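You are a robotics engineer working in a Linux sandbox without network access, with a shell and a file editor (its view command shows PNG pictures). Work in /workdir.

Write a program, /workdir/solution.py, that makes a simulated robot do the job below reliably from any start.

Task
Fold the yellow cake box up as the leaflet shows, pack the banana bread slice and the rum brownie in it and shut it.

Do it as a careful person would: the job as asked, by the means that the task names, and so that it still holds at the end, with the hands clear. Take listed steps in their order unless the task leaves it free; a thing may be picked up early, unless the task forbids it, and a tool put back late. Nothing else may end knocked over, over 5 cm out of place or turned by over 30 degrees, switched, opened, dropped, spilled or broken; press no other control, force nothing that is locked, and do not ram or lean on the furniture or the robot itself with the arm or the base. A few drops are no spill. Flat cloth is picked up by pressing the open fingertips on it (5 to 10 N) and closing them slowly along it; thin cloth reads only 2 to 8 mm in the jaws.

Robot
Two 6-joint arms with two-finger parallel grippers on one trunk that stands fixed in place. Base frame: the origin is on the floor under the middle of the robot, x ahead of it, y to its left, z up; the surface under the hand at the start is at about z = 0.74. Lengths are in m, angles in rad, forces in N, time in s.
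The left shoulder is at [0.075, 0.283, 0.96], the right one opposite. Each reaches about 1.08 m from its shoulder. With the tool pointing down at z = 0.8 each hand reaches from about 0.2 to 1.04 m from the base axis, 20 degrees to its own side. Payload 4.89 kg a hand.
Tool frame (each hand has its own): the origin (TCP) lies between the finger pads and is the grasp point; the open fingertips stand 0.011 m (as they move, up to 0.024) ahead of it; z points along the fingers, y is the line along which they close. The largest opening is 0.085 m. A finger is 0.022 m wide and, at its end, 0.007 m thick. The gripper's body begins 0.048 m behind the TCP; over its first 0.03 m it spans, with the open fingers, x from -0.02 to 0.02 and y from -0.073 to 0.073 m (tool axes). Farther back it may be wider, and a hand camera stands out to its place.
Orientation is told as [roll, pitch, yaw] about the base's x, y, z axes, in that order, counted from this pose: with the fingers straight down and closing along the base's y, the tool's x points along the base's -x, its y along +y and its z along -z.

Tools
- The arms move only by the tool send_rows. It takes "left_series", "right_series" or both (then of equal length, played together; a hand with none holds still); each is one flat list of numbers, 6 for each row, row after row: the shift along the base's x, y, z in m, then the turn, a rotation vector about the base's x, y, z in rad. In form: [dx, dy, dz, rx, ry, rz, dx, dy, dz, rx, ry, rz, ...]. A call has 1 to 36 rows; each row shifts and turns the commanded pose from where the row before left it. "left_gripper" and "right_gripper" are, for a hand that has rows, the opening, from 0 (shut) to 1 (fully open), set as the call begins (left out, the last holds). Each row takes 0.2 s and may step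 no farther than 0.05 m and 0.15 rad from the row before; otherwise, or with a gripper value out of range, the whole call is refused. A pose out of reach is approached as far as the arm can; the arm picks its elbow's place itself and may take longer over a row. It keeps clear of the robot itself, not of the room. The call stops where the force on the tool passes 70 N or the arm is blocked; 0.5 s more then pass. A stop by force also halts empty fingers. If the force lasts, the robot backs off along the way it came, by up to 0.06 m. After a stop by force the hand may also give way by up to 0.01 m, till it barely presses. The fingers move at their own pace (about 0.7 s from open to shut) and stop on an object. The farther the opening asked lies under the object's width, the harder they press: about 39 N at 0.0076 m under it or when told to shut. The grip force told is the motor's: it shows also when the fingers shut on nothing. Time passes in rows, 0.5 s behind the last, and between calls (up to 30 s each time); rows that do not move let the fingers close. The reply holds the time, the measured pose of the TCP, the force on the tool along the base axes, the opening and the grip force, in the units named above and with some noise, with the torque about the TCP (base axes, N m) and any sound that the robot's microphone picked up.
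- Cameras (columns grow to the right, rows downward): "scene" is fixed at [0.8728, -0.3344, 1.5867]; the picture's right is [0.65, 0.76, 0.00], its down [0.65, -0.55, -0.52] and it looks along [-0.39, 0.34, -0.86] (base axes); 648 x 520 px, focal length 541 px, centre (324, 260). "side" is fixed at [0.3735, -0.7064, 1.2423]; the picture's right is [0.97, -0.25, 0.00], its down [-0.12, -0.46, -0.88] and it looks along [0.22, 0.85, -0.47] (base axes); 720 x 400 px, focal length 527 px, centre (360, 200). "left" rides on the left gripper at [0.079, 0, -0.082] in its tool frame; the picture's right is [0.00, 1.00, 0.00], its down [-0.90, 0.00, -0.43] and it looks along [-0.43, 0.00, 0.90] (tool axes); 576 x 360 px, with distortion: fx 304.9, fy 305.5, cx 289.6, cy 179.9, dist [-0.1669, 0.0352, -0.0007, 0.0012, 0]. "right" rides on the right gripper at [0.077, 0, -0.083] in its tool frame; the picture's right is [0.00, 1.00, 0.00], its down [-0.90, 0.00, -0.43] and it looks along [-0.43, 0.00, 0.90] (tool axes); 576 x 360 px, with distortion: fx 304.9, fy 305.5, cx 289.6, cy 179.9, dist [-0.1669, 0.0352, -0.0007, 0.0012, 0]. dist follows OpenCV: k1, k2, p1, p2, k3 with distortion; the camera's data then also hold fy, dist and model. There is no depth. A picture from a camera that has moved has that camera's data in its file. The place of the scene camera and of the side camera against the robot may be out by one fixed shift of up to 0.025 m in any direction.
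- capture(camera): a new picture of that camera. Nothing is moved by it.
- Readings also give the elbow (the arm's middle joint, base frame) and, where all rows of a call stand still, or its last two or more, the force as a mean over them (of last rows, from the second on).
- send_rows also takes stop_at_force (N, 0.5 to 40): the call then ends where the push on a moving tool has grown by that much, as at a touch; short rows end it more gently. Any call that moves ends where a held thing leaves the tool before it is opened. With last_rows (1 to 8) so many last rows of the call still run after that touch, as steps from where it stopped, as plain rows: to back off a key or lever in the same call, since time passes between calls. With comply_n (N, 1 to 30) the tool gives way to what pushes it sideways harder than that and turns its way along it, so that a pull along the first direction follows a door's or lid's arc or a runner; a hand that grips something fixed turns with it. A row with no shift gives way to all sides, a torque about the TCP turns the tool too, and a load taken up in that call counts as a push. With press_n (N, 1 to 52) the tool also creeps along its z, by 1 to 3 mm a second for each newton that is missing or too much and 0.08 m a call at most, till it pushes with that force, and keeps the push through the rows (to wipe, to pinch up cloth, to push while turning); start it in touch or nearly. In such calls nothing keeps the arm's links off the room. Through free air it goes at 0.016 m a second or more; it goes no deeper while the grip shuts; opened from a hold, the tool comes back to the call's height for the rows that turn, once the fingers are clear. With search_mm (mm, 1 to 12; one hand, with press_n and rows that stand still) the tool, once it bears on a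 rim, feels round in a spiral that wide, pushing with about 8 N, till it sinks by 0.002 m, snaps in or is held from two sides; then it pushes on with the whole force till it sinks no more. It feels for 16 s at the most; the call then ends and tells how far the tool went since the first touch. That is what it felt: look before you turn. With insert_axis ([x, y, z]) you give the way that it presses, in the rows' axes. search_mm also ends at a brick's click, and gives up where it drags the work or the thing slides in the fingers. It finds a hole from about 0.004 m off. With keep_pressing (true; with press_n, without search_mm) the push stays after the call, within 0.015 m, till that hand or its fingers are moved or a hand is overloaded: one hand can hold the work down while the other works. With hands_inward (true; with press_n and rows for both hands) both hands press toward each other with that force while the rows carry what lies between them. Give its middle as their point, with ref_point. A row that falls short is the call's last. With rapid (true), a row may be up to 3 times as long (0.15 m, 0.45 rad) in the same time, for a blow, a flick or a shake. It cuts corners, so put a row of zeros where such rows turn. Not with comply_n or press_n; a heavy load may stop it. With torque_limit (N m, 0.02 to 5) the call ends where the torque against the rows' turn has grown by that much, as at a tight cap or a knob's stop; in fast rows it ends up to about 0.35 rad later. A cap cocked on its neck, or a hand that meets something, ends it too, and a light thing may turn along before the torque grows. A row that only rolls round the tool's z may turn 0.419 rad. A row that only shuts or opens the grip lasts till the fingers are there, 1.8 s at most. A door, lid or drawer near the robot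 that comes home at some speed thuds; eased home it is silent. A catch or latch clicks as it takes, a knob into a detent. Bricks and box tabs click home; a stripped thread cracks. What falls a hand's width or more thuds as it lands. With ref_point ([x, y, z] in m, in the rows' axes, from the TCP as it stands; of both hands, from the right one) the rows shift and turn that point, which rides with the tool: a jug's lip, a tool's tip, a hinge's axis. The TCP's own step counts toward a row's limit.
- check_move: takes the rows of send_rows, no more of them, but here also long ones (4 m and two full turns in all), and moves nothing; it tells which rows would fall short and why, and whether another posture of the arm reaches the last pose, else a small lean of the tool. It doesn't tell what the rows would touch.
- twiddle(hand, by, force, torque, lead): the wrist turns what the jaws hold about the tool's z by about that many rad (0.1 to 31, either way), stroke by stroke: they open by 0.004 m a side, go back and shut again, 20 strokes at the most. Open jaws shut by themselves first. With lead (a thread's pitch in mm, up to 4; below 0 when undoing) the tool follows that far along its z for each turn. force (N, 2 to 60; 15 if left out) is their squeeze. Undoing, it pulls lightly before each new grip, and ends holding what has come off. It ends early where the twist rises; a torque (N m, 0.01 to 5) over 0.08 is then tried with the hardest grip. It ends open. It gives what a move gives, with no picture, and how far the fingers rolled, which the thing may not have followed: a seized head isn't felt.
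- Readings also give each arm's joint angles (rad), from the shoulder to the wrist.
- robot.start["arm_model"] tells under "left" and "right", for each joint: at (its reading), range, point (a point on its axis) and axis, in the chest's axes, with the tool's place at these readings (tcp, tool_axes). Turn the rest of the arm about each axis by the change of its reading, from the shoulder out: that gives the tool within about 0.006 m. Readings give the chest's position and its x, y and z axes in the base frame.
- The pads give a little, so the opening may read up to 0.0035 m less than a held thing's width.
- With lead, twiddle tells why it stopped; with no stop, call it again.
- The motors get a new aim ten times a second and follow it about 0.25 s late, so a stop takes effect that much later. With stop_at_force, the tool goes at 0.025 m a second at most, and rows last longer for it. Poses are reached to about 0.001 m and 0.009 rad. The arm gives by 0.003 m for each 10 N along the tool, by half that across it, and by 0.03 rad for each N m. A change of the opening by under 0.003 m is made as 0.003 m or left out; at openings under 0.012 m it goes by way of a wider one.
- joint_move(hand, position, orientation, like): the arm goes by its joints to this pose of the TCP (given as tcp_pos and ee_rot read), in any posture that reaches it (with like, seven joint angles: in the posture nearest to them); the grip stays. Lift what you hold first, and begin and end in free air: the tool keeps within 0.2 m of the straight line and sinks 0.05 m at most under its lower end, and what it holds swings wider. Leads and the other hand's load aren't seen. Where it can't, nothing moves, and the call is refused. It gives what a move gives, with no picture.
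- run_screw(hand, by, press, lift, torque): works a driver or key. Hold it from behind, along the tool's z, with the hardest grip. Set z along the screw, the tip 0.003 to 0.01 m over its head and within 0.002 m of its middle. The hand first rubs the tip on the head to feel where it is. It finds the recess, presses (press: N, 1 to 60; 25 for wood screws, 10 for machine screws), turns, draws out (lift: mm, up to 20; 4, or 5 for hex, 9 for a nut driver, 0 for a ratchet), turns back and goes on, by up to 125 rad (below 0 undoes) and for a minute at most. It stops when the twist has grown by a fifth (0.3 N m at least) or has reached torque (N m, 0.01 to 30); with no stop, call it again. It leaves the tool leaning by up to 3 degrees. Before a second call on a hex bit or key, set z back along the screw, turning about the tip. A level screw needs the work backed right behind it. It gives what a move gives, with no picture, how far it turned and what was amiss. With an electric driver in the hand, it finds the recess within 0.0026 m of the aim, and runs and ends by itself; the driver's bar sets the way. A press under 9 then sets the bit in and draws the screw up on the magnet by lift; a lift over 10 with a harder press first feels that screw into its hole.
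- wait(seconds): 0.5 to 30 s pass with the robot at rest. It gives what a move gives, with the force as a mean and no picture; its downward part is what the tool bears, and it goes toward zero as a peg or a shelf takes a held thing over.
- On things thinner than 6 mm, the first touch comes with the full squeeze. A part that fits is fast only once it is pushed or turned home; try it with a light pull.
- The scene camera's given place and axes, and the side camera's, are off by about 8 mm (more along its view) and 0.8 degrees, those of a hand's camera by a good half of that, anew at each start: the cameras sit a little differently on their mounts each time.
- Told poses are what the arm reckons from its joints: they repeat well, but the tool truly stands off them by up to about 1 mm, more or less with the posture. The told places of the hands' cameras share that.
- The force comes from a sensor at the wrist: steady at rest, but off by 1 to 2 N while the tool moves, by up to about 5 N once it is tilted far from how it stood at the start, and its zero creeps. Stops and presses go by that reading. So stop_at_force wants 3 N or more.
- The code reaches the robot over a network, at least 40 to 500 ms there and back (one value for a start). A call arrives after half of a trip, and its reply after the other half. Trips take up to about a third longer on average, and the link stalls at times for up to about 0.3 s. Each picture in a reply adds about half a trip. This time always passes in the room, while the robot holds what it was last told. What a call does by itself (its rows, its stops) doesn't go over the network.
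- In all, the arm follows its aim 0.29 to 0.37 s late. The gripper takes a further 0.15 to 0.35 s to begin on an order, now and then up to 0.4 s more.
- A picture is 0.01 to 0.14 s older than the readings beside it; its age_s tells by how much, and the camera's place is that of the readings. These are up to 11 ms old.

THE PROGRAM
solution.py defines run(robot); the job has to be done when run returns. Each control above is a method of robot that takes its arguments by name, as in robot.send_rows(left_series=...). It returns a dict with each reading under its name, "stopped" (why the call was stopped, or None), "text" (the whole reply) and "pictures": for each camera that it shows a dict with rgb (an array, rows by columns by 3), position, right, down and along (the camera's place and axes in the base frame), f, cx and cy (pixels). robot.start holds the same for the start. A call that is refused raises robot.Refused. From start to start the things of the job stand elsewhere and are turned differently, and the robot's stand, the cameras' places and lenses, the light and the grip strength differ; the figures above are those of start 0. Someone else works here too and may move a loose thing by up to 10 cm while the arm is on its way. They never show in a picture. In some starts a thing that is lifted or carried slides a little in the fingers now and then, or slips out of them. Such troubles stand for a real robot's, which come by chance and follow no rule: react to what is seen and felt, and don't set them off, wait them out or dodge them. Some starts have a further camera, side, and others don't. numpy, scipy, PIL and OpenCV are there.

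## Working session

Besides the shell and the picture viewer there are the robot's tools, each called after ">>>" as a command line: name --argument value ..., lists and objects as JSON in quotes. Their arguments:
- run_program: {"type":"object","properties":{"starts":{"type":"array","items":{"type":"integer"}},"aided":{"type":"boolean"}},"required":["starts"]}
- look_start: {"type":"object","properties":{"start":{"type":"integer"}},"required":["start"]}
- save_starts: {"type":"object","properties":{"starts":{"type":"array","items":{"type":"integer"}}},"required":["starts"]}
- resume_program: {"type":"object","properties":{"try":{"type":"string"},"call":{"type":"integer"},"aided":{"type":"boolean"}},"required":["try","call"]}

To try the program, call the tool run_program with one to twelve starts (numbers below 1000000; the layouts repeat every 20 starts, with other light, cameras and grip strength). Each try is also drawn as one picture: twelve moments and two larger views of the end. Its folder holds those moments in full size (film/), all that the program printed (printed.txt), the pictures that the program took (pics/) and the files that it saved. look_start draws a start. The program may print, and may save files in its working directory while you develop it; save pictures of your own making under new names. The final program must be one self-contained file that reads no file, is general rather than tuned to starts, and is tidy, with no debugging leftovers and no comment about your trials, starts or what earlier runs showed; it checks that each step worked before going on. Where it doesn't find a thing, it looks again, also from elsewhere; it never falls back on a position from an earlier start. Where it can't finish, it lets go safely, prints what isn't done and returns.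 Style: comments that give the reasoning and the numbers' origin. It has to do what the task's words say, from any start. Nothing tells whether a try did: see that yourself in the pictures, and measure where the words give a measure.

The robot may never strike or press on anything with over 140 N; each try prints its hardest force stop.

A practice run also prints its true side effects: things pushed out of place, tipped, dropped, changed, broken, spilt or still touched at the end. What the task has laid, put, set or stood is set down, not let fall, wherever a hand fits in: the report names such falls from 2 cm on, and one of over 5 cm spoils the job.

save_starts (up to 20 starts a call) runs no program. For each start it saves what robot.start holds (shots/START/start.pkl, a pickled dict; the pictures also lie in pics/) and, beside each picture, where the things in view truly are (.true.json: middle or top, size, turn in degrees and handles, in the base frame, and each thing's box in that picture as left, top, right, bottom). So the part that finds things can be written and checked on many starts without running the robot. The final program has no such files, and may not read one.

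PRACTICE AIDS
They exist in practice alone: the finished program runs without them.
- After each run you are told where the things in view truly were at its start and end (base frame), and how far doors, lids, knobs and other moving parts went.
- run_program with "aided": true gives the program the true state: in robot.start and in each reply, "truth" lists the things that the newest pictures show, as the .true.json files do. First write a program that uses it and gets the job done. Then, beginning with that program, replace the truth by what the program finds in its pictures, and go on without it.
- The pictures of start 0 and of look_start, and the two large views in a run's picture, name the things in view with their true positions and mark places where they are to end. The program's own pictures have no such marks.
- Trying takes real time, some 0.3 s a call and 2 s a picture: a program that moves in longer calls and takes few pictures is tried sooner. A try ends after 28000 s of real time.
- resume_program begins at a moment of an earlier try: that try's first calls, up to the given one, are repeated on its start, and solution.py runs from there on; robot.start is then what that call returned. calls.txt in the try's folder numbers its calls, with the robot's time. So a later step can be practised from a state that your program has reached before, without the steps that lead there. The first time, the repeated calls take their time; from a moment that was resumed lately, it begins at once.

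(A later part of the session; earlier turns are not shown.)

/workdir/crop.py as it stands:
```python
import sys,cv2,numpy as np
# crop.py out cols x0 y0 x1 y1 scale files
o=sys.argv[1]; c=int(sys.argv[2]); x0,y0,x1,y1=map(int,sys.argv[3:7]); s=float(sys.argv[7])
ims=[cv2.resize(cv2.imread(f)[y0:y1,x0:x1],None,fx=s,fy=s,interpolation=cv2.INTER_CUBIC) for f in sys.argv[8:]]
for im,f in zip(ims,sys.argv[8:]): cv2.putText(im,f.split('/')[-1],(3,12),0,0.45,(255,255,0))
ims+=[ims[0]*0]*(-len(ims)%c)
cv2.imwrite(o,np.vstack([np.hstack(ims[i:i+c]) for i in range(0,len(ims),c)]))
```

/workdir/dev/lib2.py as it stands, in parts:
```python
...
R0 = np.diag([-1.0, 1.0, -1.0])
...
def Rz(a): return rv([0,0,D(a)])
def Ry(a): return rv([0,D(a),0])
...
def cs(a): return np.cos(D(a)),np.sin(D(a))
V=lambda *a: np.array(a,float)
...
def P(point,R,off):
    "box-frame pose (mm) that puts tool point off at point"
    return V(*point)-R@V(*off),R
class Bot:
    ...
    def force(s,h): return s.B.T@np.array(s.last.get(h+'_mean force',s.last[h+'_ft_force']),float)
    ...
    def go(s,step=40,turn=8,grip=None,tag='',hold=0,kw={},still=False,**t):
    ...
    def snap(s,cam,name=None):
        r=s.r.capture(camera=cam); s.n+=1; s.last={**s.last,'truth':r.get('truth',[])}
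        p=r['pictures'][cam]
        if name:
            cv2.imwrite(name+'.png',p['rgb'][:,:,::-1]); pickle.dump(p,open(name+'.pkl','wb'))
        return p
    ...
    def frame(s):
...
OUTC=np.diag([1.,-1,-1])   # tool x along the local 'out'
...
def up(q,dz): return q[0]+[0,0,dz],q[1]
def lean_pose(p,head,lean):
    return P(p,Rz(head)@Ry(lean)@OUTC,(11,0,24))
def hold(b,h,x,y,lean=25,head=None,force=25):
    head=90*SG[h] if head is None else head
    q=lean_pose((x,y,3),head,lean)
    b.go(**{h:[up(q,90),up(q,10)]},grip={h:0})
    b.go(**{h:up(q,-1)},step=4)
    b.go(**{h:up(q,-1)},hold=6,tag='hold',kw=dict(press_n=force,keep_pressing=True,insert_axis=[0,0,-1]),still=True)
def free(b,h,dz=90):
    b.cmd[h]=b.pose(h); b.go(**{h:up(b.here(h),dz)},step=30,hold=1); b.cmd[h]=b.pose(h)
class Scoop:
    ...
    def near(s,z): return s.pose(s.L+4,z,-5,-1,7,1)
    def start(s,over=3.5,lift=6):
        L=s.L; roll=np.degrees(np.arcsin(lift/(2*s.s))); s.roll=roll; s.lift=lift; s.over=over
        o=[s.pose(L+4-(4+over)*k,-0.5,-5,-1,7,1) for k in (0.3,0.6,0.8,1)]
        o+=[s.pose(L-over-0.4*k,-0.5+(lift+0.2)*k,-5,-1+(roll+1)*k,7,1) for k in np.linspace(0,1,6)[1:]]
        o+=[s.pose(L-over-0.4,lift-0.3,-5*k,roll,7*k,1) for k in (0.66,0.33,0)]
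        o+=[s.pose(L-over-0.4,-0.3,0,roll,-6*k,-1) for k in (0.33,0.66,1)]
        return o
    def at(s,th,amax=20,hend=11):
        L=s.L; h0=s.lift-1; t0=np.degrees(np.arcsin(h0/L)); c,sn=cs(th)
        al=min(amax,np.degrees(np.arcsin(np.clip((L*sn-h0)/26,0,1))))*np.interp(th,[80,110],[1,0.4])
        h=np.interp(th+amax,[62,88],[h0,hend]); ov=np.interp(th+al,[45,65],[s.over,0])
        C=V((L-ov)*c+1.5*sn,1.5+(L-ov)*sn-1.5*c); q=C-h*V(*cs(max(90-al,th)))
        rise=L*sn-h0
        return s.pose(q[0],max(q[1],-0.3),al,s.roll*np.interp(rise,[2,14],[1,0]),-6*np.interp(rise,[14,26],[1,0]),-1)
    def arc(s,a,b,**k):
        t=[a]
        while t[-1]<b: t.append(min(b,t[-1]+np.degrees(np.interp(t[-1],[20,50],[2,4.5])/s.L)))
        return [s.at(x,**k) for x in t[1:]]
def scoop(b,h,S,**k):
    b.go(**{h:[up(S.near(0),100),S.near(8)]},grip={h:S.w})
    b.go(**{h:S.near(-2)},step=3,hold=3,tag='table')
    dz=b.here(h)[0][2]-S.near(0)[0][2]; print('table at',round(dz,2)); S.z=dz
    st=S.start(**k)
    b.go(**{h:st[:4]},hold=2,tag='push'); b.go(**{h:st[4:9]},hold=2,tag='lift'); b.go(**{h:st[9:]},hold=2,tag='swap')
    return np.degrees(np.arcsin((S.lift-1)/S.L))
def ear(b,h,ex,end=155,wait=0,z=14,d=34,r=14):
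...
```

>>> resume_program --try "017_start7" --call 106 --aided true

```text
start 7: the program ran to its end; ended at 358 s after 11 calls; force stops 0; side effects: cake box is still touched; cake box inner is still touched; cake box left back ear is still touched; picture: runs/019_start7/film.png
truly, at the start (base frame, m): yellow cake box middle [0.56, -0.007, 0.741], turned -87.0 degrees; banana bread slice middle [0.641, 0.279, 0.757], turned -108.0 degrees; yellow cake box inside top [0.562, -0.006, 0.743], turned -87.0 degrees; rum brownie middle [0.61, -0.298, 0.758], turned 121.0 degrees; white cake board middle [0.61, -0.298, 0.744], turned 117.0 degrees; yellow cake box right back ear middle [0.659, -0.111, 0.741], turned to 0.0 degrees (shut 90.0, open 0.0); yellow cake box right side middle [0.566, -0.116, 0.741], turned to 0.0 degrees (shut 90.0, open 0.0); yellow cake box right lid wing middle [0.751, -0.096, 0.741], turned to 0.0 degrees (shut 90.0, open 0.0); yellow cake box right front ear middle [0.469, -0.12, 0.741], turned to -0.0 degrees (shut 90.0, open 0.0); yellow cake box left side middle [0.555, 0.102, 0.741], turned to 0.0 degrees (shut 90.0, open 0.0); yellow cake box left front ear middle [0.458, 0.098, 0.741], turned to -0.0 degrees (shut 90.0, open 0.0); yellow cake box left back ear middle [0.649, 0.107, 0.741], turned to 0.0 degrees (shut 90.0, open 0.0); green cake board middle [0.641, 0.279, 0.744], turned -104.0 degrees; yellow cake box back wall middle [0.655, -0.002, 0.741], turned to -0.0 degrees (shut 90.0, open 0.0); yellow cake box front wall middle [0.466, -0.011, 0.741], turned to -0.0 degrees (shut 90.0, open 0.0); yellow cake box lid middle [0.743, 0.002, 0.741], turned to 0.0 degrees (shut 90.0, open 0.0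)
truly, at the end (base frame, m): yellow cake box middle [0.568, -0.005, 0.741], turned -86.0 degrees; banana bread slice middle [0.641, 0.279, 0.757], turned -108.0 degrees; yellow cake box inside top [0.57, -0.005, 0.743], turned -86.0 degrees; rum brownie middle [0.61, -0.298, 0.758], turned 121.0 degrees; yellow cake box inner wall middle [0.526, -0.008, 0.808], turned to 0.7 degrees (shut 90.0, open 0.0); yellow cake box left back ear middle [0.633, 0.072, 0.772], turned to 85.4 degrees (shut 90.0, open 0.0); yellow cake box wall top middle [0.512, -0.009, 0.787], turned to 16.3 degrees (shut 90.0, open 0.0); yellow cake box left side middle [0.561, 0.09, 0.762], turned to 65.5 degrees (shut 90.0, open 0.0); yellow cake box front wall middle [0.503, -0.01, 0.763], turned to 107.7 degrees (shut 90.0, open 0.0); yellow cake box left front ear middle [0.519, 0.074, 0.768], turned to 149.5 degrees (shut 90.0, open 0.0); yellow cake box back wall middle [0.662, 0.001, 0.741], turned to 0.0 degrees (shut 90.0, open 0.0); yellow cake box right front ear middle [0.531, -0.092, 0.768], turned to 152.1 degrees (shut 90.0, open 0.0); yellow cake box right back ear middle [0.639, -0.073, 0.772], turned to 93.5 degrees (shut 90.0, open 0.0); yellow cake box right side middle [0.574, -0.101, 0.762], turned to 66.1 degrees (shut 90.0, open 0.0); yellow cake box lid middle [0.751, 0.007, 0.742], turned to -0.0 degrees (shut 90.0, open 0.0); yellow cake box left lid wing middle [0.747, 0.106, 0.742], turned to 0.0 degrees (shut 90.0, open 0.0)
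truly, parts that move: yellow cake box right back ear turns from 90 (shut) to 0 (open) degrees: 0 at the start, 0 to 93.5 on the way, 93.5 at the end; yellow cake box right side turns from 90 (shut) to 0 (open) degrees: 0 at the start, 0 to 74.8 on the way, 66.1 at the end; yellow cake box right lid wing turns from 90 (shut) to 0 (open) degrees: 0 at the start, 0 to 0 on the way, 0 at the end; yellow cake box right front ear turns from 90 (shut) to 0 (open) degrees: -0 at the start, -0 to 152.2 on the way, 152.1 at the end; yellow cake box left side turns from 90 (shut) to 0 (open) degrees: 0 at the start, 0 to 72.2 on the way, 65.5 at the end; yellow cake box left front ear turns from 90 (shut) to 0 (open) degrees: -0 at the start, -0 to 149.5 on the way, 149.5 at the end; yellow cake box left back ear turns from 90 (shut) to 0 (open) degrees: 0 at the start, 0 to 93.3 on the way, 85.4 at the end; yellow cake box back wall turns from 90 (shut) to 0 (open) degrees: -0 at the start, -0 to -0 on the way, 0 at the end
frame [565.3  -6.  740. ] 3.1
[2] rel r tip=(-159 -0 37) e=(0.2 0.0 -0.1) F=(2.2 -0.2 -0.5) op=30/0 | FW=45 IW=1 LBE=93 LFE=80 LS=72 RBE=94 RFE=79 RS=75 WT=1
[6] hold l tip=(28 38 6) e=(-0.1 -0.1 0.2) F=(-6.9 0.9 21.5) op=0/23 | 
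[7] up r tip=(-86 -0 81) e=(0.8 -0.0 -0.1) F=(0.7 -0.9 -0.4) op=30/0 | FW=86 IW=3 LFE=88 RFE=88 WT=4
[8] psi20 r tip=(-71 -0 80) e=(-0.2 -0.2 0.8) F=(-1.9 -0.9 1.2) op=30/0 | FW=94 IW=5 LFE=102 RFE=104 WT=7
[9] psi40 r tip=(-60 0 75) e=(0.9 0.1 0.9) F=(-2.9 -0.7 5.2) op=30/0 | FW=97 IW=12 LFE=116 LS=71 RFE=122 RS=73 WT=14
[10] psi60 r tip=(-55 0 72) e=(-1.3 0.4 5.9) F=(-11.0 -2.5 18.0) op=30/2 | FW=101 IW=9 LBE=90 LFE=128 LS=68 RFE=137 RS=72 WT=20
[11] z61 r tip=(-49 1 71) e=(-5.8 0.9 10.1) F=(-25.8 -4.0 29.8) op=32/5 | FW=108 IW=1 LBE=86 LFE=149 LS=66 RFE=152 RS=66 WT=16 box=[ 3.  1. -0.],1,0
```

```bash
cd /workdir && cat > dev/e11.py <<'E'
def run(robot):
    b=Bot(robot); b.snap('side'); b.frame()
    S=Scoop(180,(-71.5,0,0),93.5,w=30); S.start()
    b.go(right=S.arc(35,95)[::-4]+[S.at(30)],hold=1,tag='rel')
    free(b,'left',20); 
    q=lean_pose((20,48,3),90,22); b.go(left=up(q,10)); b.go(left=up(q,-1),step=4)
    b.go(left=up(q,-1),hold=6,tag='hold',kw=dict(press_n=25,keep_pressing=True,insert_axis=[0,0,-1]),still=True)
    Y=-15
    def T(x,z,al,off=0): return P((x,Y,z),Ry(-al)@R0,(off,0,24))
    def A(th):
        c,s=cs(th); return T(-71.5-85*c-1.5*s,1.5+85*s-1.5*c,np.interp(th,[35,70],[20,35]),-11)
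    b.go(right=A(35),grip={'right':0},step=10)
    b.go(right=[A(t) for t in np.linspace(35,93,14)[1:]],hold=1,tag='up')
    b.go(right=T(-66,99.5,35,-11),step=2,hold=2,tag='over')
    for x,z,al in ((-74,91,28),(-72,88,18),(-68,85,8),(-62,78,3),(-50,64,0),(-41,50,0),(-33.4,36,0),(-35,25.5,0)):
        ok=b.go(right=T(x,z,al),step=3,turn=3,hold=2,tag=f'z{z}')
        if z in (91,64,36,25.5): b.snap('side',f's{int(99-z):02d}')
        if np.linalg.norm(b.force('right'))>30: break
E
cat dev/lib2.py dev/e11.py > solution.py
```

```text
(no output)
```

>>> resume_program --try "017_start7" --call 106 --aided true

```text
start 7: the program ran to its end; ended at 372 s after 21 calls; force stops 0; side effects: cake box is still touched; cake box inner is still touched; picture: runs/020_start7/film.png
truly, at the start (base frame, m): yellow cake box middle [0.56, -0.007, 0.741], turned -87.0 degrees; banana bread slice middle [0.641, 0.279, 0.757], turned -108.0 degrees; yellow cake box inside top [0.562, -0.006, 0.743], turned -87.0 degrees; rum brownie middle [0.61, -0.298, 0.758], turned 121.0 degrees; white cake board middle [0.61, -0.298, 0.744], turned 117.0 degrees; yellow cake box right back ear middle [0.659, -0.111, 0.741], turned to 0.0 degrees (shut 90.0, open 0.0); yellow cake box right side middle [0.566, -0.116, 0.741], turned to 0.0 degrees (shut 90.0, open 0.0); yellow cake box right lid wing middle [0.751, -0.096, 0.741], turned to 0.0 degrees (shut 90.0, open 0.0); yellow cake box right front ear middle [0.469, -0.12, 0.741], turned to -0.0 degrees (shut 90.0, open 0.0); yellow cake box left side middle [0.555, 0.102, 0.741], turned to 0.0 degrees (shut 90.0, open 0.0); yellow cake box left front ear middle [0.458, 0.098, 0.741], turned to -0.0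 degrees (shut 90.0, open 0.0); yellow cake box left back ear middle [0.649, 0.107, 0.741], turned to 0.0 degrees (shut 90.0, open 0.0); green cake board middle [0.641, 0.279, 0.744], turned -104.0 degrees; yellow cake box back wall middle [0.655, -0.002, 0.741], turned to -0.0 degrees (shut 90.0, open 0.0); yellow cake box front wall middle [0.466, -0.011, 0.741], turned to -0.0 degrees (shut 90.0, open 0.0); yellow cake box lid middle [0.743, 0.002, 0.741], turned to 0.0 degrees (shut 90.0, open 0.0)
truly, at the end (base frame, m): yellow cake box middle [0.566, -0.006, 0.741], turned -87.0 degrees; banana bread slice middle [0.641, 0.279, 0.757], turned -108.0 degrees; yellow cake box inside top [0.568, -0.006, 0.743], turned -87.0 degrees; rum brownie middle [0.61, -0.298, 0.758], turned 121.0 degrees; yellow cake box inner wall middle [0.516, -0.009, 0.784], turned to 11.5 degrees (shut 90.0, open 0.0); yellow cake box left side middle [0.561, 0.079, 0.764], turned to 92.2 degrees (shut 90.0, open 0.0); yellow cake box left back ear middle [0.629, 0.058, 0.763], turned to 93.3 degrees (shut 90.0, open 0.0); yellow cake box wall top middle [0.491, -0.01, 0.786], turned to 93.8 degrees (shut 90.0, open 0.0); yellow cake box front wall middle [0.491, -0.01, 0.764], turned to 80.8 degrees (shut 90.0, open 0.0); yellow cake box right front ear middle [0.5, -0.068, 0.764], turned to 89.0 degrees (shut 90.0, open 0.0); yellow cake box left front ear middle [0.506, 0.05, 0.763], turned to 112.6 degrees (shut 90.0, open 0.0); yellow cake box right side middle [0.57, -0.092, 0.764], turned to 89.9 degrees (shut 90.0, open 0.0); yellow cake box back wall middle [0.66, -0.001, 0.741], turned to 0.0 degrees (shut 90.0, open 0.0); yellow cake box right back ear middle [0.636,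 -0.064, 0.764], turned to 93.5 degrees (shut 90.0, open 0.0); yellow cake box lid middle [0.749, 0.004, 0.741], turned to -0.0 degrees (shut 90.0, open 0.0); yellow cake box left lid wing middle [0.746, 0.103, 0.742], turned to 0.0 degrees (shut 90.0, open 0.0)
truly, parts that move: yellow cake box right back ear turns from 90 (shut) to 0 (open) degrees: 0 at the start, 0 to 93.5 on the way, 93.5 at the end; yellow cake box right side turns from 90 (shut) to 0 (open) degrees: 0 at the start, 0 to 91.2 on the way, 89.9 at the end; yellow cake box right lid wing turns from 90 (shut) to 0 (open) degrees: 0 at the start, 0 to 0 on the way, 0 at the end; yellow cake box right front ear turns from 90 (shut) to 0 (open) degrees: -0 at the start, -0 to 101.8 on the way, 89 at the end; yellow cake box left side turns from 90 (shut) to 0 (open) degrees: 0 at the start, 0 to 92.2 on the way, 92.2 at the end; yellow cake box left front ear turns from 90 (shut) to 0 (open) degrees: -0 at the start, -0 to 112.6 on the way, 112.6 at the end; yellow cake box left back ear turns from 90 (shut) to 0 (open) degrees: 0 at the start, 0 to 93.3 on the way, 93.3 at the end; yellow cake box back wall turns from 90 (shut) to 0 (open) degrees: -0 at the start, -0 to -0 on the way, 0 at the end
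frame [565.3  -6.  740. ] 3.1
[2] rel r tip=(-159 0 37) e=(0.2 0.2 0.3) F=(2.3 -0.3 -0.9) op=30/0 | FW=45 IW=1 LBE=93 LFE=80 LS=72 RBE=94 RFE=79 RS=75 WT=1
[6] hold l tip=(20 37 6) e=(0.0 -0.3 0.2) F=(-6.3 0.6 21.4) op=0/23 | 
[8] up r tip=(-78 -15 80) e=(-0.7 0.0 -0.0) F=(1.5 0.8 -2.4) op=0/23 | FW=90 IW=3 LFE=90 RFE=89 WT=4
[9] over r tip=(-74 -15 93) e=(0.8 -0.3 -0.1) F=(1.8 0.1 -2.4) op=0/22 | FW=87
[10] z91 r tip=(-74 -15 93) e=(0.1 0.1 2.1) F=(0.8 0.4 4.5) op=0/23 | IW=4 LFE=89 WT=5
[12] z88 r tip=(-71 -15 93) e=(1.0 0.2 4.5) F=(0.9 -1.7 9.0) op=0/23 | FW=84 IW=10 LFE=87 RFE=88 WT=11
[13] z85 r tip=(-67 -15 89) e=(1.1 0.3 4.2) F=(0.8 -2.5 9.7) op=0/23 | FW=77 IW=15 LFE=85 RFE=85 WT=26
[14] z78 r tip=(-62 -15 80) e=(-0.1 0.4 1.7) F=(1.0 -0.3 6.2) op=0/23 | FW=67 LFE=81 RFE=82 WT=53
[15] z64 r tip=(-49 -15 67) e=(1.3 0.1 2.9) F=(1.3 -0.5 7.7) op=0/23 | FW=70 IW=14 LFE=93 LS=75 RFE=91 RS=76 WT=71
[17] z50 r tip=(-39 -15 53) e=(1.3 0.2 3.3) F=(2.7 -1.6 7.4) op=0/23 | FW=75 LFE=107 LS=84 RFE=102 RS=85 WT=85
[18] z36 r tip=(-35 -15 44) e=(-1.0 0.2 8.3) F=(-6.0 -3.5 20.8) op=0/23 | FW=80 IW=12 LFE=113 LS=92 RFE=99 RS=91 WT=94
[20] z25.5 r tip=(-34 -15 44) e=(1.1 0.2 18.4) F=(-5.0 -6.9 41.5) op=0/23 | RFE=89 RS=90
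```

```bash
cd /workdir && python crop.py v/a.png 4 300 130 540 330 2 runs/020_start7/s??.png
```

```text
(no output)
```

View /workdir/v/a.png

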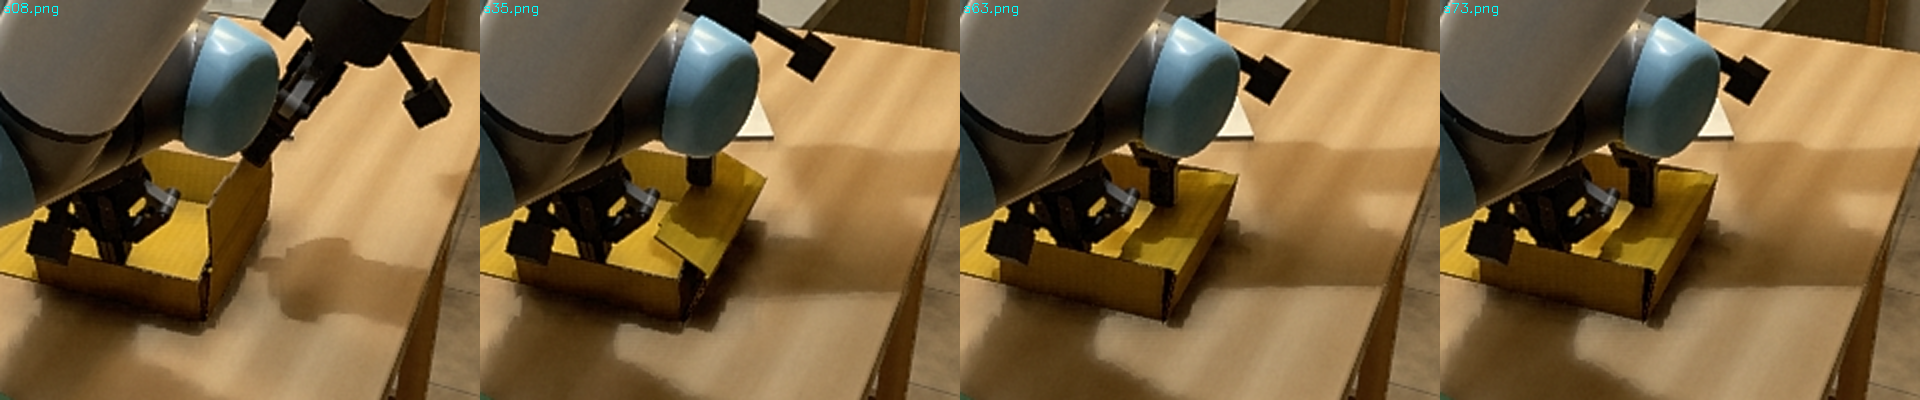

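```bash
cd /workdir && cat >> dev/lib2.py <<'E'
def roll(b,Y=-15):
    def T(x,z,al,off=0): return P((x,Y,z),Ry(-al)@R0,(off,0,24))
    def A(th):
        c,s=cs(th); return T(-71.5-85*c-1.5*s,1.5+85*s-1.5*c,np.interp(th,[35,70],[20,35]),-11)
    b.go(right=A(62),grip={'right':0},step=4,hold=2,tag='shut')
    b.go(right=[A(t) for t in np.linspace(62,93,8)[1:]],hold=1,tag='up')
    b.go(right=T(-66,99.5,35,-11),step=2,hold=2,tag='over')
    for x,z,al in ((-72,88,18),(-68,85,8),(-60,77,3),(-48,64,0),(-37,50,0),(-33,40,0),(-32,32,0),(-35,23,0)):
        ok=b.go(right=T(x,z,al),step=3,turn=3,hold=2,tag=f'z{z}')
        if np.linalg.norm(b.force('right'))>25: return False
    return True
E
cat > dev/e12.py <<'E'
def run(robot):
    b=Bot(robot); b.snap('scene'); b.snap('side'); b.frame()
    free(b,'left',60)
    ear(b,'left',-1,128); ear(b,'left',1,156,10)
    free(b,'right')
    b.go(right=P((0,-150,130),Rz(-90)@OUTC,(0,0,24)),left=up(lean_pose((15,40,3),90,22),120))
    hold(b,'left',15,40,22)
    ear(b,'right',1,156,10); ear(b,'right',-1,128)
    b.snap('side'); b.frame()
    S=Scoop(180,(-71.5,0,0),93.5,w=30)
    b.go(right=up(S.near(0),110),grip={'right':30})
    t=scoop(b,'right',S,over=3)
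    for e in (30,60):
        b.go(right=S.arc(t,e),hold=2,tag=f'arc{e}'); t=e
    roll(b)
    b.snap('side','side2')
E
cat dev/lib2.py dev/e12.py > solution.py
```

```text
(no output)
```

>>> resume_program --try "016_start7" --call 69 --aided true

```text
start 7: the program ran to its end; ended at 347 s after 42 calls; force stops 0; side effects: cake box is still touched; cake box inner is still touched; picture: runs/021_start7/film.png
truly, at the start (base frame, m): yellow cake box middle [0.56, -0.007, 0.741], turned -87.0 degrees; banana bread slice middle [0.641, 0.279, 0.757], turned -108.0 degrees; yellow cake box inside top [0.562, -0.006, 0.743], turned -87.0 degrees; rum brownie middle [0.61, -0.298, 0.758], turned 121.0 degrees; white cake board middle [0.61, -0.298, 0.744], turned 117.0 degrees; yellow cake box right back ear middle [0.659, -0.111, 0.741], turned to 0.0 degrees (shut 90.0, open 0.0); yellow cake box right side middle [0.566, -0.116, 0.741], turned to 0.0 degrees (shut 90.0, open 0.0); yellow cake box right lid wing middle [0.751, -0.096, 0.741], turned to 0.0 degrees (shut 90.0, open 0.0); yellow cake box right front ear middle [0.469, -0.12, 0.741], turned to -0.0 degrees (shut 90.0, open 0.0); yellow cake box left side middle [0.555, 0.102, 0.741], turned to 0.0 degrees (shut 90.0, open 0.0); yellow cake box left front ear middle [0.458, 0.098, 0.741], turned to -0.0 degrees (shut 90.0, open 0.0); yellow cake box left back ear middle [0.649, 0.107, 0.741], turned to 0.0 degrees (shut 90.0, open 0.0); green cake board middle [0.641, 0.279, 0.744], turned -104.0 degrees; yellow cake box back wall middle [0.655, -0.002, 0.741], turned to -0.0 degrees (shut 90.0, open 0.0); yellow cake box front wall middle [0.466, -0.011, 0.741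], turned to -0.0 degrees (shut 90.0, open 0.0); yellow cake box lid middle [0.743, 0.002, 0.741], turned to 0.0 degrees (shut 90.0, open 0.0)
truly, at the end (base frame, m): yellow cake box middle [0.565, -0.006, 0.741], turned -87.0 degrees; banana bread slice middle [0.641, 0.279, 0.757], turned -108.0 degrees; yellow cake box inside top [0.567, -0.006, 0.743], turned -87.0 degrees; rum brownie middle [0.61, -0.298, 0.758], turned 121.0 degrees; yellow cake box inner wall middle [0.515, -0.009, 0.784], turned to 14.4 degrees (shut 90.0, open 0.0); yellow cake box left side middle [0.56, 0.08, 0.764], turned to 92.2 degrees (shut 90.0, open 0.0); yellow cake box wall top middle [0.489, -0.01, 0.786], turned to 92.6 degrees (shut 90.0, open 0.0); yellow cake box left back ear middle [0.629, 0.058, 0.763], turned to 91.0 degrees (shut 90.0, open 0.0); yellow cake box front wall middle [0.49, -0.01, 0.764], turned to 79.7 degrees (shut 90.0, open 0.0); yellow cake box right front ear middle [0.5, -0.068, 0.764], turned to 89.0 degrees (shut 90.0, open 0.0); yellow cake box left front ear middle [0.503, 0.049, 0.763], turned to 109.9 degrees (shut 90.0, open 0.0); yellow cake box right side middle [0.57, -0.092, 0.764], turned to 90.2 degrees (shut 90.0, open 0.0); yellow cake box back wall middle [0.659, 0.0, 0.741], turned to 0.0 degrees (shut 90.0, open 0.0); yellow cake box right back ear middle [0.636, -0.063, 0.764], turned to 91.1 degrees (shut 90.0, open 0.0); yellow cake box lid middle [0.748, 0.005, 0.741], turned to -0.0 degrees (shut 90.0, open 0.0); yellow cake box left lid wing middle [0.745, 0.104, 0.741], turned to 0.0 degrees (shut 90.0, open 0.0)
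truly, parts that move: yellow cake box right back ear turns from 90 (shut) to 0 (open) degrees: 0 at the start, -1 to 153 on the way, 91.1 at the end; yellow cake box right side turns from 90 (shut) to 0 (open) degrees: 0 at the start, 0 to 91 on the way, 90.2 at the end; yellow cake box right lid wing turns from 90 (shut) to 0 (open) degrees: 0 at the start, 0 to 0 on the way, 0 at the end; yellow cake box right front ear turns from 90 (shut) to 0 (open) degrees: -0 at the start, -1 to 128.3 on the way, 89 at the end; yellow cake box left side turns from 90 (shut) to 0 (open) degrees: 0 at the start, 0 to 92.2 on the way, 92.2 at the end; yellow cake box left front ear turns from 90 (shut) to 0 (open) degrees: -0 at the start, -0 to 129 on the way, 109.9 at the end; yellow cake box left back ear turns from 90 (shut) to 0 (open) degrees: 0 at the start, 0 to 152.9 on the way, 91 at the end; yellow cake box back wall turns from 90 (shut) to 0 (open) degrees: -0 at the start, -0 to -0 on the way, 0 at the end
(-0.2 -0.2 0.1) op=0/24 | LFE=66 LS=74
[8] ear l tip=(43 61 14) e=(0.5 0.1 0.2) F=(0.6 -0.2 0.3) op=0/25 | LBE=153
[9] rel l tip=(99 69 74) e=(-0.0 0.3 0.1) F=(-0.3 -0.6 0.1) op=0/24 | LBE=91
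[14] hold l tip=(15 30 6) e=(0.4 0.4 0.2) F=(-5.1 0.2 21.5) op=0/23 | 
[16] ear r tip=(44 -62 14) e=(0.7 -0.2 -0.3) F=(1.3 -0.5 1.1) op=0/26 | RBE=153 RS=75
[17] rel r tip=(99 -68 74) e=(-0.3 0.1 0.0) F=(0.2 -1.0 0.5) op=0/25 | RBE=91
[19] ear r tip=(-58 -53 14) e=(-0.1 -0.4 -0.5) F=(-0.2 -0.1 1.1) op=0/25 | RFE=128 RS=83
[20] rel r tip=(-99 -68 74) e=(0.7 -0.2 -0.3) F=(0.7 -1.1 -0.3) op=0/26 | RFE=66 RS=76
frame [563.3  -6.3 740. ] 2.95
[24] table r tip=(-182 -2 1) e=(0.3 -0.2 1.7) F=(-0.7 -0.5 6.1) op=30/1 | 
table at -0.32
[25] push r tip=(-179 -2 1) e=(-3.6 -0.1 0.4) F=(-11.5 -1.3 6.7) op=30/0 | 
[26] lift r tip=(-178 -3 4) e=(-2.9 -0.7 0.3) F=(-9.9 -3.2 4.5) op=30/1 | FW=2 IW=2 WT=2 box=[ 2.  0. -1.],0,0
[27] swap r tip=(-177 2 2) e=(-2.3 0.1 0.2) F=(-7.9 -1.2 5.0) op=30/0 | box=[ 2.  0. -1.],0,0
[28] arc30 r tip=(-160 -0 37) e=(-0.1 -0.3 -0.3) F=(0.4 1.2 -1.8) op=30/0 | FW=22 IW=8 WT=9 box=[ 2.  0. -1.],0,0
[29] arc60 r tip=(-127 -0 69) e=(0.0 -0.3 0.3) F=(-1.2 -0.5 -1.0) op=30/0 | FW=51 LFE=72 LS=69 RFE=72 RS=71 box=[ 2.  0. -1.],0,0
[30] shut r tip=(-122 -15 70) e=(0.2 0.5 -0.0) F=(0.8 0.5 -1.0) op=0/23 | FW=56 IW=6 LFE=74 RFE=75 WT=6 box=[ 2.  0. -1.],0,0
[31] up r tip=(-78 -15 80) e=(-0.8 -0.4 0.1) F=(0.6 0.5 -2.3) op=0/23 | FW=86 LFE=88 RFE=88 box=[ 2.  0. -1.],0,0
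[32] over r tip=(-74 -15 94) e=(0.8 0.1 0.3) F=(1.4 0.7 -1.9) op=0/23 | FW=85 IW=5 WT=5 box=[ 2.  0. -1.],0,0
[33] z88 r tip=(-71 -15 92) e=(0.6 0.2 4.3) F=(0.8 -1.0 9.8) op=0/24 | FW=80 IW=12 LFE=85 RFE=86 WT=13 box=[ 2.  0. -1.],0,0
[34] z85 r tip=(-68 -14 89) e=(0.2 0.5 3.8) F=(0.4 -1.6 8.0) op=0/23 | FW=72 IW=15 LFE=82 RFE=82 WT=29 box=[ 2.  0. -1.],0,0
[35] z77 r tip=(-61 -15 78) e=(-0.7 0.4 1.2) F=(1.5 -0.2 4.9) op=0/23 | FW=64 IW=14 LFE=79 RFE=79 WT=56 box=[ 2.  0. -1.],0,0
[36] z64 r tip=(-47 -14 67) e=(0.9 0.7 3.0) F=(1.5 -1.2 8.1) op=0/23 | FW=68 LFE=94 LS=73 RFE=92 RS=74 WT=72 box=[ 2.  0. -1.],0,0
[37] z50 r tip=(-36 -14 53) e=(0.7 0.6 3.1) F=(2.7 0.5 8.1) op=0/22 | FW=75 LFE=109 LS=84 RFE=105 RS=84 WT=84 box=[ 2.  0. -1.],0,0
[38] z40 r tip=(-33 -14 45) e=(0.0 0.6 5.2) F=(-2.2 -3.1 13.1) op=0/23 | FW=78 IW=12 LS=91 RFE=103 RS=91 WT=94 box=[ 2.  0. -1.],0,0
[39] z32 r tip=(-32 -14 44) e=(0.0 0.6 11.9) F=(-3.2 -4.2 28.9) op=0/23 | FW=80 IW=14 LFE=110 RFE=89 WT=93 box=[ 2.  0. -1.],0,0
```

```bash
cd /workdir && cat > dev/e13.py <<'E'
def u(a): return V(-cs(a)[0],cs(a)[1])
def run(robot):
    b=Bot(robot); b.snap('side'); b.frame(); Y=-15
    def T(p,al=0): return P((p[0],Y,p[1]),Ry(-al)@R0,(0,0,24))
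    def E(f,s): return V(-71.5,1.5)+45.2*u(f)+6.6*u(f+s-13)+41.7*u(f+s)+V(-1,-2)
    def C(f,s,d=35): return V(-71.5,1.5)+45.2*u(f)+6.6*u(f+90)+d*u(f+s)+1.5*u(f+s-90)+V(11,-3)
    for tag,p,al in (('a',E(82,25)-[0,2],20),('45',E(82,45),8),('65',E(85,65),0),('80',E(87,80),0),('93',E(88,93),0),('c103',C(88,103),0),('c115',C(88,115),0),('c130',C(88,130),0),('c145',C(88,145),0)):
        ok=b.go(right=T(p,al),step=3,turn=3,hold=2,tag=tag)
        if np.linalg.norm(b.force('right'))>30: break
    b.snap('side','side2')
E
cat dev/lib2.py dev/e13.py > solution.py; sed -n 100,102p runs/021_start7/calls.txt
```

```text
100 324.4 s send_rows
101 326.4 s send_rows
102 328.8 s send_rows
```

>>> resume_program --try "021_start7" --call 101 --aided true

```text
start 7: the program ran to its end; ended at 338 s after 5 calls; force stops 0; side effects: cake box is still touched; cake box inner is still touched; picture: runs/022_start7/film.png
truly, at the start (base frame, m): yellow cake box middle [0.56, -0.007, 0.741], turned -87.0 degrees; banana bread slice middle [0.641, 0.279, 0.757], turned -108.0 degrees; yellow cake box inside top [0.562, -0.006, 0.743], turned -87.0 degrees; rum brownie middle [0.61, -0.298, 0.758], turned 121.0 degrees; white cake board middle [0.61, -0.298, 0.744], turned 117.0 degrees; yellow cake box right back ear middle [0.659, -0.111, 0.741], turned to 0.0 degrees (shut 90.0, open 0.0); yellow cake box right side middle [0.566, -0.116, 0.741], turned to 0.0 degrees (shut 90.0, open 0.0); yellow cake box right lid wing middle [0.751, -0.096, 0.741], turned to 0.0 degrees (shut 90.0, open 0.0); yellow cake box right front ear middle [0.469, -0.12, 0.741], turned to -0.0 degrees (shut 90.0, open 0.0); yellow cake box left side middle [0.555, 0.102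, 0.741], turned to 0.0 degrees (shut 90.0, open 0.0); yellow cake box left front ear middle [0.458, 0.098, 0.741], turned to -0.0 degrees (shut 90.0, open 0.0); yellow cake box left back ear middle [0.649, 0.107, 0.741], turned to 0.0 degrees (shut 90.0, open 0.0); green cake board middle [0.641, 0.279, 0.744], turned -104.0 degrees; yellow cake box back wall middle [0.655, -0.002, 0.741], turned to -0.0 degrees (shut 90.0, open 0.0); yellow cake box front wall middle [0.466, -0.011, 0.741], turned to -0.0 degrees (shut 90.0, open 0.0); yellow cake box lid middle [0.743, 0.002, 0.741], turned to 0.0 degrees (shut 90.0, open 0.0)
truly, at the end (base frame, m): yellow cake box middle [0.574, -0.002, 0.741], turned -82.0 degrees; banana bread slice middle [0.641, 0.279, 0.757], turned -108.0 degrees; yellow cake box inside top [0.576, -0.002, 0.743], turned -82.0 degrees; rum brownie middle [0.61, -0.298, 0.758], turned 121.0 degrees; yellow cake box inner wall middle [0.527, -0.009, 0.811], turned to -7.7 degrees (shut 90.0, open 0.0); yellow cake box wall top middle [0.52, -0.01, 0.787], turned to 1.6 degrees (shut 90.0, open 0.0); yellow cake box left side middle [0.56, 0.094, 0.762], turned to 62.0 degrees (shut 90.0, open 0.0); yellow cake box left back ear middle [0.63, 0.081, 0.773], turned to 90.9 degrees (shut 90.0, open 0.0); yellow cake box left front ear middle [0.519, 0.076, 0.768], turned to 152.3 degrees (shut 90.0, open 0.0); yellow cake box front wall middle [0.511, -0.012, 0.763], turned to 110.7 degrees (shut 90.0, open 0.0); yellow cake box back wall middle [0.667, 0.011, 0.741], turned to 0.0 degrees (shut 90.0, open 0.0); yellow cake box right front ear middle [0.544, -0.093, 0.767], turned to 152.8 degrees (shut 90.0, open 0.0); yellow cake box right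 back ear middle [0.652, -0.066, 0.773], turned to 91.0 degrees (shut 90.0, open 0.0); yellow cake box right side middle [0.588, -0.098, 0.762], turned to 62.2 degrees (shut 90.0, open 0.0); yellow cake box lid middle [0.755, 0.025, 0.742], turned to -0.0 degrees (shut 90.0, open 0.0); yellow cake box left lid wing middle [0.743, 0.123, 0.742], turned to 0.0 degrees (shut 90.0, open 0.0)
truly, parts that move: yellow cake box right back ear turns from 90 (shut) to 0 (open) degrees: 0 at the start, -1 to 153 on the way, 91 at the end; yellow cake box right side turns from 90 (shut) to 0 (open) degrees: 0 at the start, 0 to 82.6 on the way, 62.2 at the end; yellow cake box right lid wing turns from 90 (shut) to 0 (open) degrees: 0 at the start, 0 to 0 on the way, 0 at the end; yellow cake box right front ear turns from 90 (shut) to 0 (open) degrees: -0 at the start, -1 to 152.8 on the way, 152.8 at the end; yellow cake box left side turns from 90 (shut) to 0 (open) degrees: 0 at the start, 0 to 78.3 on the way, 62 at the end; yellow cake box left front ear turns from 90 (shut) to 0 (open) degrees: -0 at the start, -0 to 152.3 on the way, 152.3 at the end; yellow cake box left back ear turns from 90 (shut) to 0 (open) degrees: 0 at the start, 0 to 152.9 on the way, 90.9 at the end; yellow cake box back wall turns from 90 (shut) to 0 (open) degrees: -0 at the start, -0 to -0 on the way, 0 at the end
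frame [565.1  -6.  740. ] 3.39
[2] a r tip=(-67 -15 88) e=(-0.9 -0.0 -0.5) F=(-0.6 -0.3 -1.5) op=0/23 | FW=93 IW=7 LBE=91 LFE=96 LS=68 RBE=91 RFE=97 RS=70 WT=8
[3] 45 r tip=(-57 -15 87) e=(-5.3 -0.3 3.8) F=(-19.0 -4.3 13.1) op=0/23 | FW=98 LFE=111 LS=68 RFE=113 RS=69 WT=10 box=[ 3.  1. -0.],1,0
[4] 65 r tip=(-47 -15 82) e=(-10.5 -0.2 12.1) F=(-39.1 -8.2 39.2) op=0/23 | FW=110 IW=-7 LFE=152 LS=63 RFE=152 RS=63 WT=2 box=[ 9.  3. -0.],5,0
```

```bash
cd /workdir && cat > dev/e13.py <<'E'
def u(a): return V(-cs(a)[0],cs(a)[1])
def run(robot):
    b=Bot(robot); b.snap('side'); b.frame(); Y=-15
    def T(p,al=0): return P((p[0],Y,p[1]),Ry(-al)@R0,(0,0,24))
    def E(f,s): return V(-71.5,1.5)+45.2*u(f)+6.6*u(f+s-13)+41.7*u(f+s)+V(0,-2)
    def C(f,s,d=35): return V(-71.5,1.5)+45.2*u(f)+6.6*u(f+90)+d*u(f+s)+1.5*u(f+s-90)+V(11,-3)
    for tag,p,al in (('o',(-76,96),35),('p',(-76,91),22),('q',(-75,86),10),('55',E(72,55),0),('65',E(82,65),0),('80',E(87,80),0),('93',E(88,93),0),('c103',C(88,103),0),('c115',C(88,115),0),('c130',C(88,130),0),('c145',C(88,145),0)):
        ok=b.go(right=T(p,al),step=3,turn=3,hold=2,tag=tag)
        if np.linalg.norm(b.force('right'))>30: break
    b.snap('side','side2')
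E
cat dev/lib2.py dev/e13.py > solution.py
```

```text
(no output)
```

>>> resume_program --try "021_start7" --call 101 --aided true

```text
start 7: the program ran to its end; ended at 351 s after 12 calls; force stops 0; side effects: cake box is still touched; cake box inner is still touched; picture: runs/023_start7/film.png
truly, at the start (base frame, m): yellow cake box middle [0.56, -0.007, 0.741], turned -87.0 degrees; banana bread slice middle [0.641, 0.279, 0.757], turned -108.0 degrees; yellow cake box inside top [0.562, -0.006, 0.743], turned -87.0 degrees; rum brownie middle [0.61, -0.298, 0.758], turned 121.0 degrees; white cake board middle [0.61, -0.298, 0.744], turned 117.0 degrees; yellow cake box right back ear middle [0.659, -0.111, 0.741], turned to 0.0 degrees (shut 90.0, open 0.0); yellow cake box right side middle [0.566, -0.116, 0.741], turned to 0.0 degrees (shut 90.0, open 0.0); yellow cake box right lid wing middle [0.751, -0.096, 0.741], turned to 0.0 degrees (shut 90.0, open 0.0); yellow cake box right front ear middle [0.469, -0.12, 0.741], turned to -0.0 degrees (shut 90.0, open 0.0); yellow cake box left side middle [0.555, 0.102, 0.741], turned to 0.0 degrees (shut 90.0, open 0.0); yellow cake box left front ear middle [0.458, 0.098, 0.741], turned to -0.0 degrees (shut 90.0, open 0.0); yellow cake box left back ear middle [0.649, 0.107, 0.741], turned to 0.0 degrees (shut 90.0, open 0.0); green cake board middle [0.641, 0.279, 0.744], turned -104.0 degrees; yellow cake box back wall middle [0.655, -0.002, 0.741], turned to -0.0 degrees (shut 90.0, open 0.0); yellow cake box front wall middle [0.466, -0.011, 0.741], turned to -0.0 degrees (shut 90.0, open 0.0); yellow cake box lid middle [0.743, 0.002, 0.741], turned to 0.0 degrees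 (shut 90.0, open 0.0)
truly, at the end (base frame, m): yellow cake box middle [0.565, -0.006, 0.741], turned -87.0 degrees; banana bread slice middle [0.641, 0.279, 0.757], turned -108.0 degrees; yellow cake box inside top [0.567, -0.006, 0.743], turned -87.0 degrees; rum brownie middle [0.61, -0.298, 0.758], turned 121.0 degrees; yellow cake box inner wall middle [0.521, -0.008, 0.783], turned to 22.5 degrees (shut 90.0, open 0.0); yellow cake box left side middle [0.56, 0.08, 0.764], turned to 91.9 degrees (shut 90.0, open 0.0); yellow cake box wall top middle [0.496, -0.01, 0.787], turned to 81.0 degrees (shut 90.0, open 0.0); yellow cake box left back ear middle [0.629, 0.058, 0.763], turned to 91.0 degrees (shut 90.0, open 0.0); yellow cake box front wall middle [0.493, -0.01, 0.764], turned to 88.5 degrees (shut 90.0, open 0.0); yellow cake box right front ear middle [0.51, -0.068, 0.763], turned to 109.8 degrees (shut 90.0, open 0.0); yellow cake box left front ear middle [0.505, 0.05, 0.763], turned to 113.5 degrees (shut 90.0, open 0.0); yellow cake box right side middle [0.57, -0.092, 0.764], turned to 91.4 degrees (shut 90.0, open 0.0); yellow cake box back wall middle [0.659, 0.0, 0.741], turned to 0.0 degrees (shut 90.0, open 0.0); yellow cake box right back ear middle [0.636, -0.062, 0.763], turned to 91.1 degrees (shut 90.0, open 0.0); yellow cake box lid middle [0.748, 0.005, 0.741], turned to -0.0 degrees (shut 90.0, open 0.0); yellow cake box left lid wing middle [0.745, 0.104, 0.741], turned to 0.0 degrees (shut 90.0, open 0.0)
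truly, parts that move: yellow cake box right back ear turns from 90 (shut) to 0 (open) degrees: 0 at the start, 0 to 91.1 on the way, 91.1 at the end; yellow cake box right side turns from 90 (shut) to 0 (open) degrees: 0 at the start, 0 to 91.4 on the way, 91.4 at the end; yellow cake box right lid wing turns from 90 (shut) to 0 (open) degrees: 0 at the start, 0 to 0 on the way, 0 at the end; yellow cake box right front ear turns from 90 (shut) to 0 (open) degrees: -0 at the start, -0 to 110.2 on the way, 109.8 at the end; yellow cake box left side turns from 90 (shut) to 0 (open) degrees: 0 at the start, 0 to 91.9 on the way, 91.9 at the end; yellow cake box left front ear turns from 90 (shut) to 0 (open) degrees: -0 at the start, -0 to 115.5 on the way, 113.5 at the end; yellow cake box left back ear turns from 90 (shut) to 0 (open) degrees: 0 at the start, 0 to 91 on the way, 91 at the end; yellow cake box back wall turns from 90 (shut) to 0 (open) degrees: -0 at the start, -0 to -0 on the way, 0 at the end
frame [565.1  -6.  740. ] 3.39
[2] o r tip=(-76 -15 97) e=(-0.0 -0.1 0.7) F=(1.6 0.2 -0.9) op=0/23 | FW=81 IW=5 LBE=91 LFE=86 LS=68 RBE=91 RFE=86 RS=70 WT=6
[3] p r tip=(-76 -15 95) e=(-0.4 0.3 3.5) F=(0.5 -1.2 8.8) op=0/23 | FW=76 IW=11 LFE=84 RFE=84 WT=12
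[4] q r tip=(-74 -15 88) e=(0.6 0.3 2.4) F=(0.0 -3.0 7.4) op=0/23 | FW=63 IW=15 LFE=78 RFE=78 WT=34
[5] 55 r tip=(-57 -15 83) e=(0.7 0.5 1.1) F=(-0.1 -1.9 4.5) op=0/22 | FW=68 IW=13 LFE=80 RFE=81 WT=48
[6] 65 r tip=(-38 -14 73) e=(0.4 0.7 1.0) F=(-0.8 -1.0 5.9) op=0/23 | FW=78 LFE=97 LS=70 RFE=96 RS=72 WT=58
[7] 80 r tip=(-26 -14 59) e=(0.8 0.8 1.9) F=(-0.7 -1.2 6.5) op=0/23 | FW=83 LFE=111 LS=79 RFE=108 RS=80 WT=71
[8] 93 r tip=(-23 -14 47) e=(1.5 0.6 1.7) F=(1.3 -2.5 6.7) op=0/23 | FW=85 LS=88 RFE=107 RS=88 WT=85
[9] c103 r tip=(-21 -14 43) e=(0.1 0.7 4.3) F=(-2.3 -1.6 12.9) op=0/23 | FW=88 LFE=116 LS=92 RFE=110 RS=91 WT=87
[10] c115 r tip=(-21 -14 42) e=(2.0 0.6 10.6) F=(-2.3 -2.4 26.9) op=0/23 | IW=15
[11] c130 r tip=(-21 -14 41) e=(5.7 0.7 17.6) F=(6.3 -4.9 40.7) op=0/23 | IW=21 LFE=114 WT=82
```

```bash
cd /workdir && cat > dev/e13.py <<'E'
def u(a): return V(-cs(a)[0],cs(a)[1])
def run(robot):
    b=Bot(robot); b.snap('side'); b.frame(); Y=-15
    def T(p,al=0): return P((p[0],Y,p[1]),Ry(-al)@R0,(0,0,24))
    def E(f,s,k=1.5,wt=13):
        e=45.2*u(f)+6.6*u(f+wt)+41.7*u(f+s); return V(-71.5,1.5)+e*(1-k/np.linalg.norm(e))
    def C(f,s,d=31,wt=40): return V(-71.5,1.5)+45.2*u(f)+6.6*u(f+wt)+d*u(f+s)+1.5*u(f+s-90)+V(11,-2)
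    for tag,p,al in (('o',(-76,96),35),('p',(-76,91),25),('64',E(64,24,3.5),25),('52',E(52,25,4),25),('40',E(40,27,4.5),25),('45',E(35,45,3),25),('70',E(35,70),25),('95',E(36,95),25),
        ('60',E(60,92),20),('80',E(80,88),6),('100',E(84,100),0),('c115',C(86,115),0),('c130',C(86,130),0),('c145',C(86,145,wt=60),0)):
        ok=b.go(right=T(p,al),step=3,turn=3,hold=2,tag=tag)
        if np.linalg.norm(b.force('right'))>30: break
    b.snap('side','side2')
E
cat dev/lib2.py dev/e13.py > solution.py
```

```text
(no output)
```

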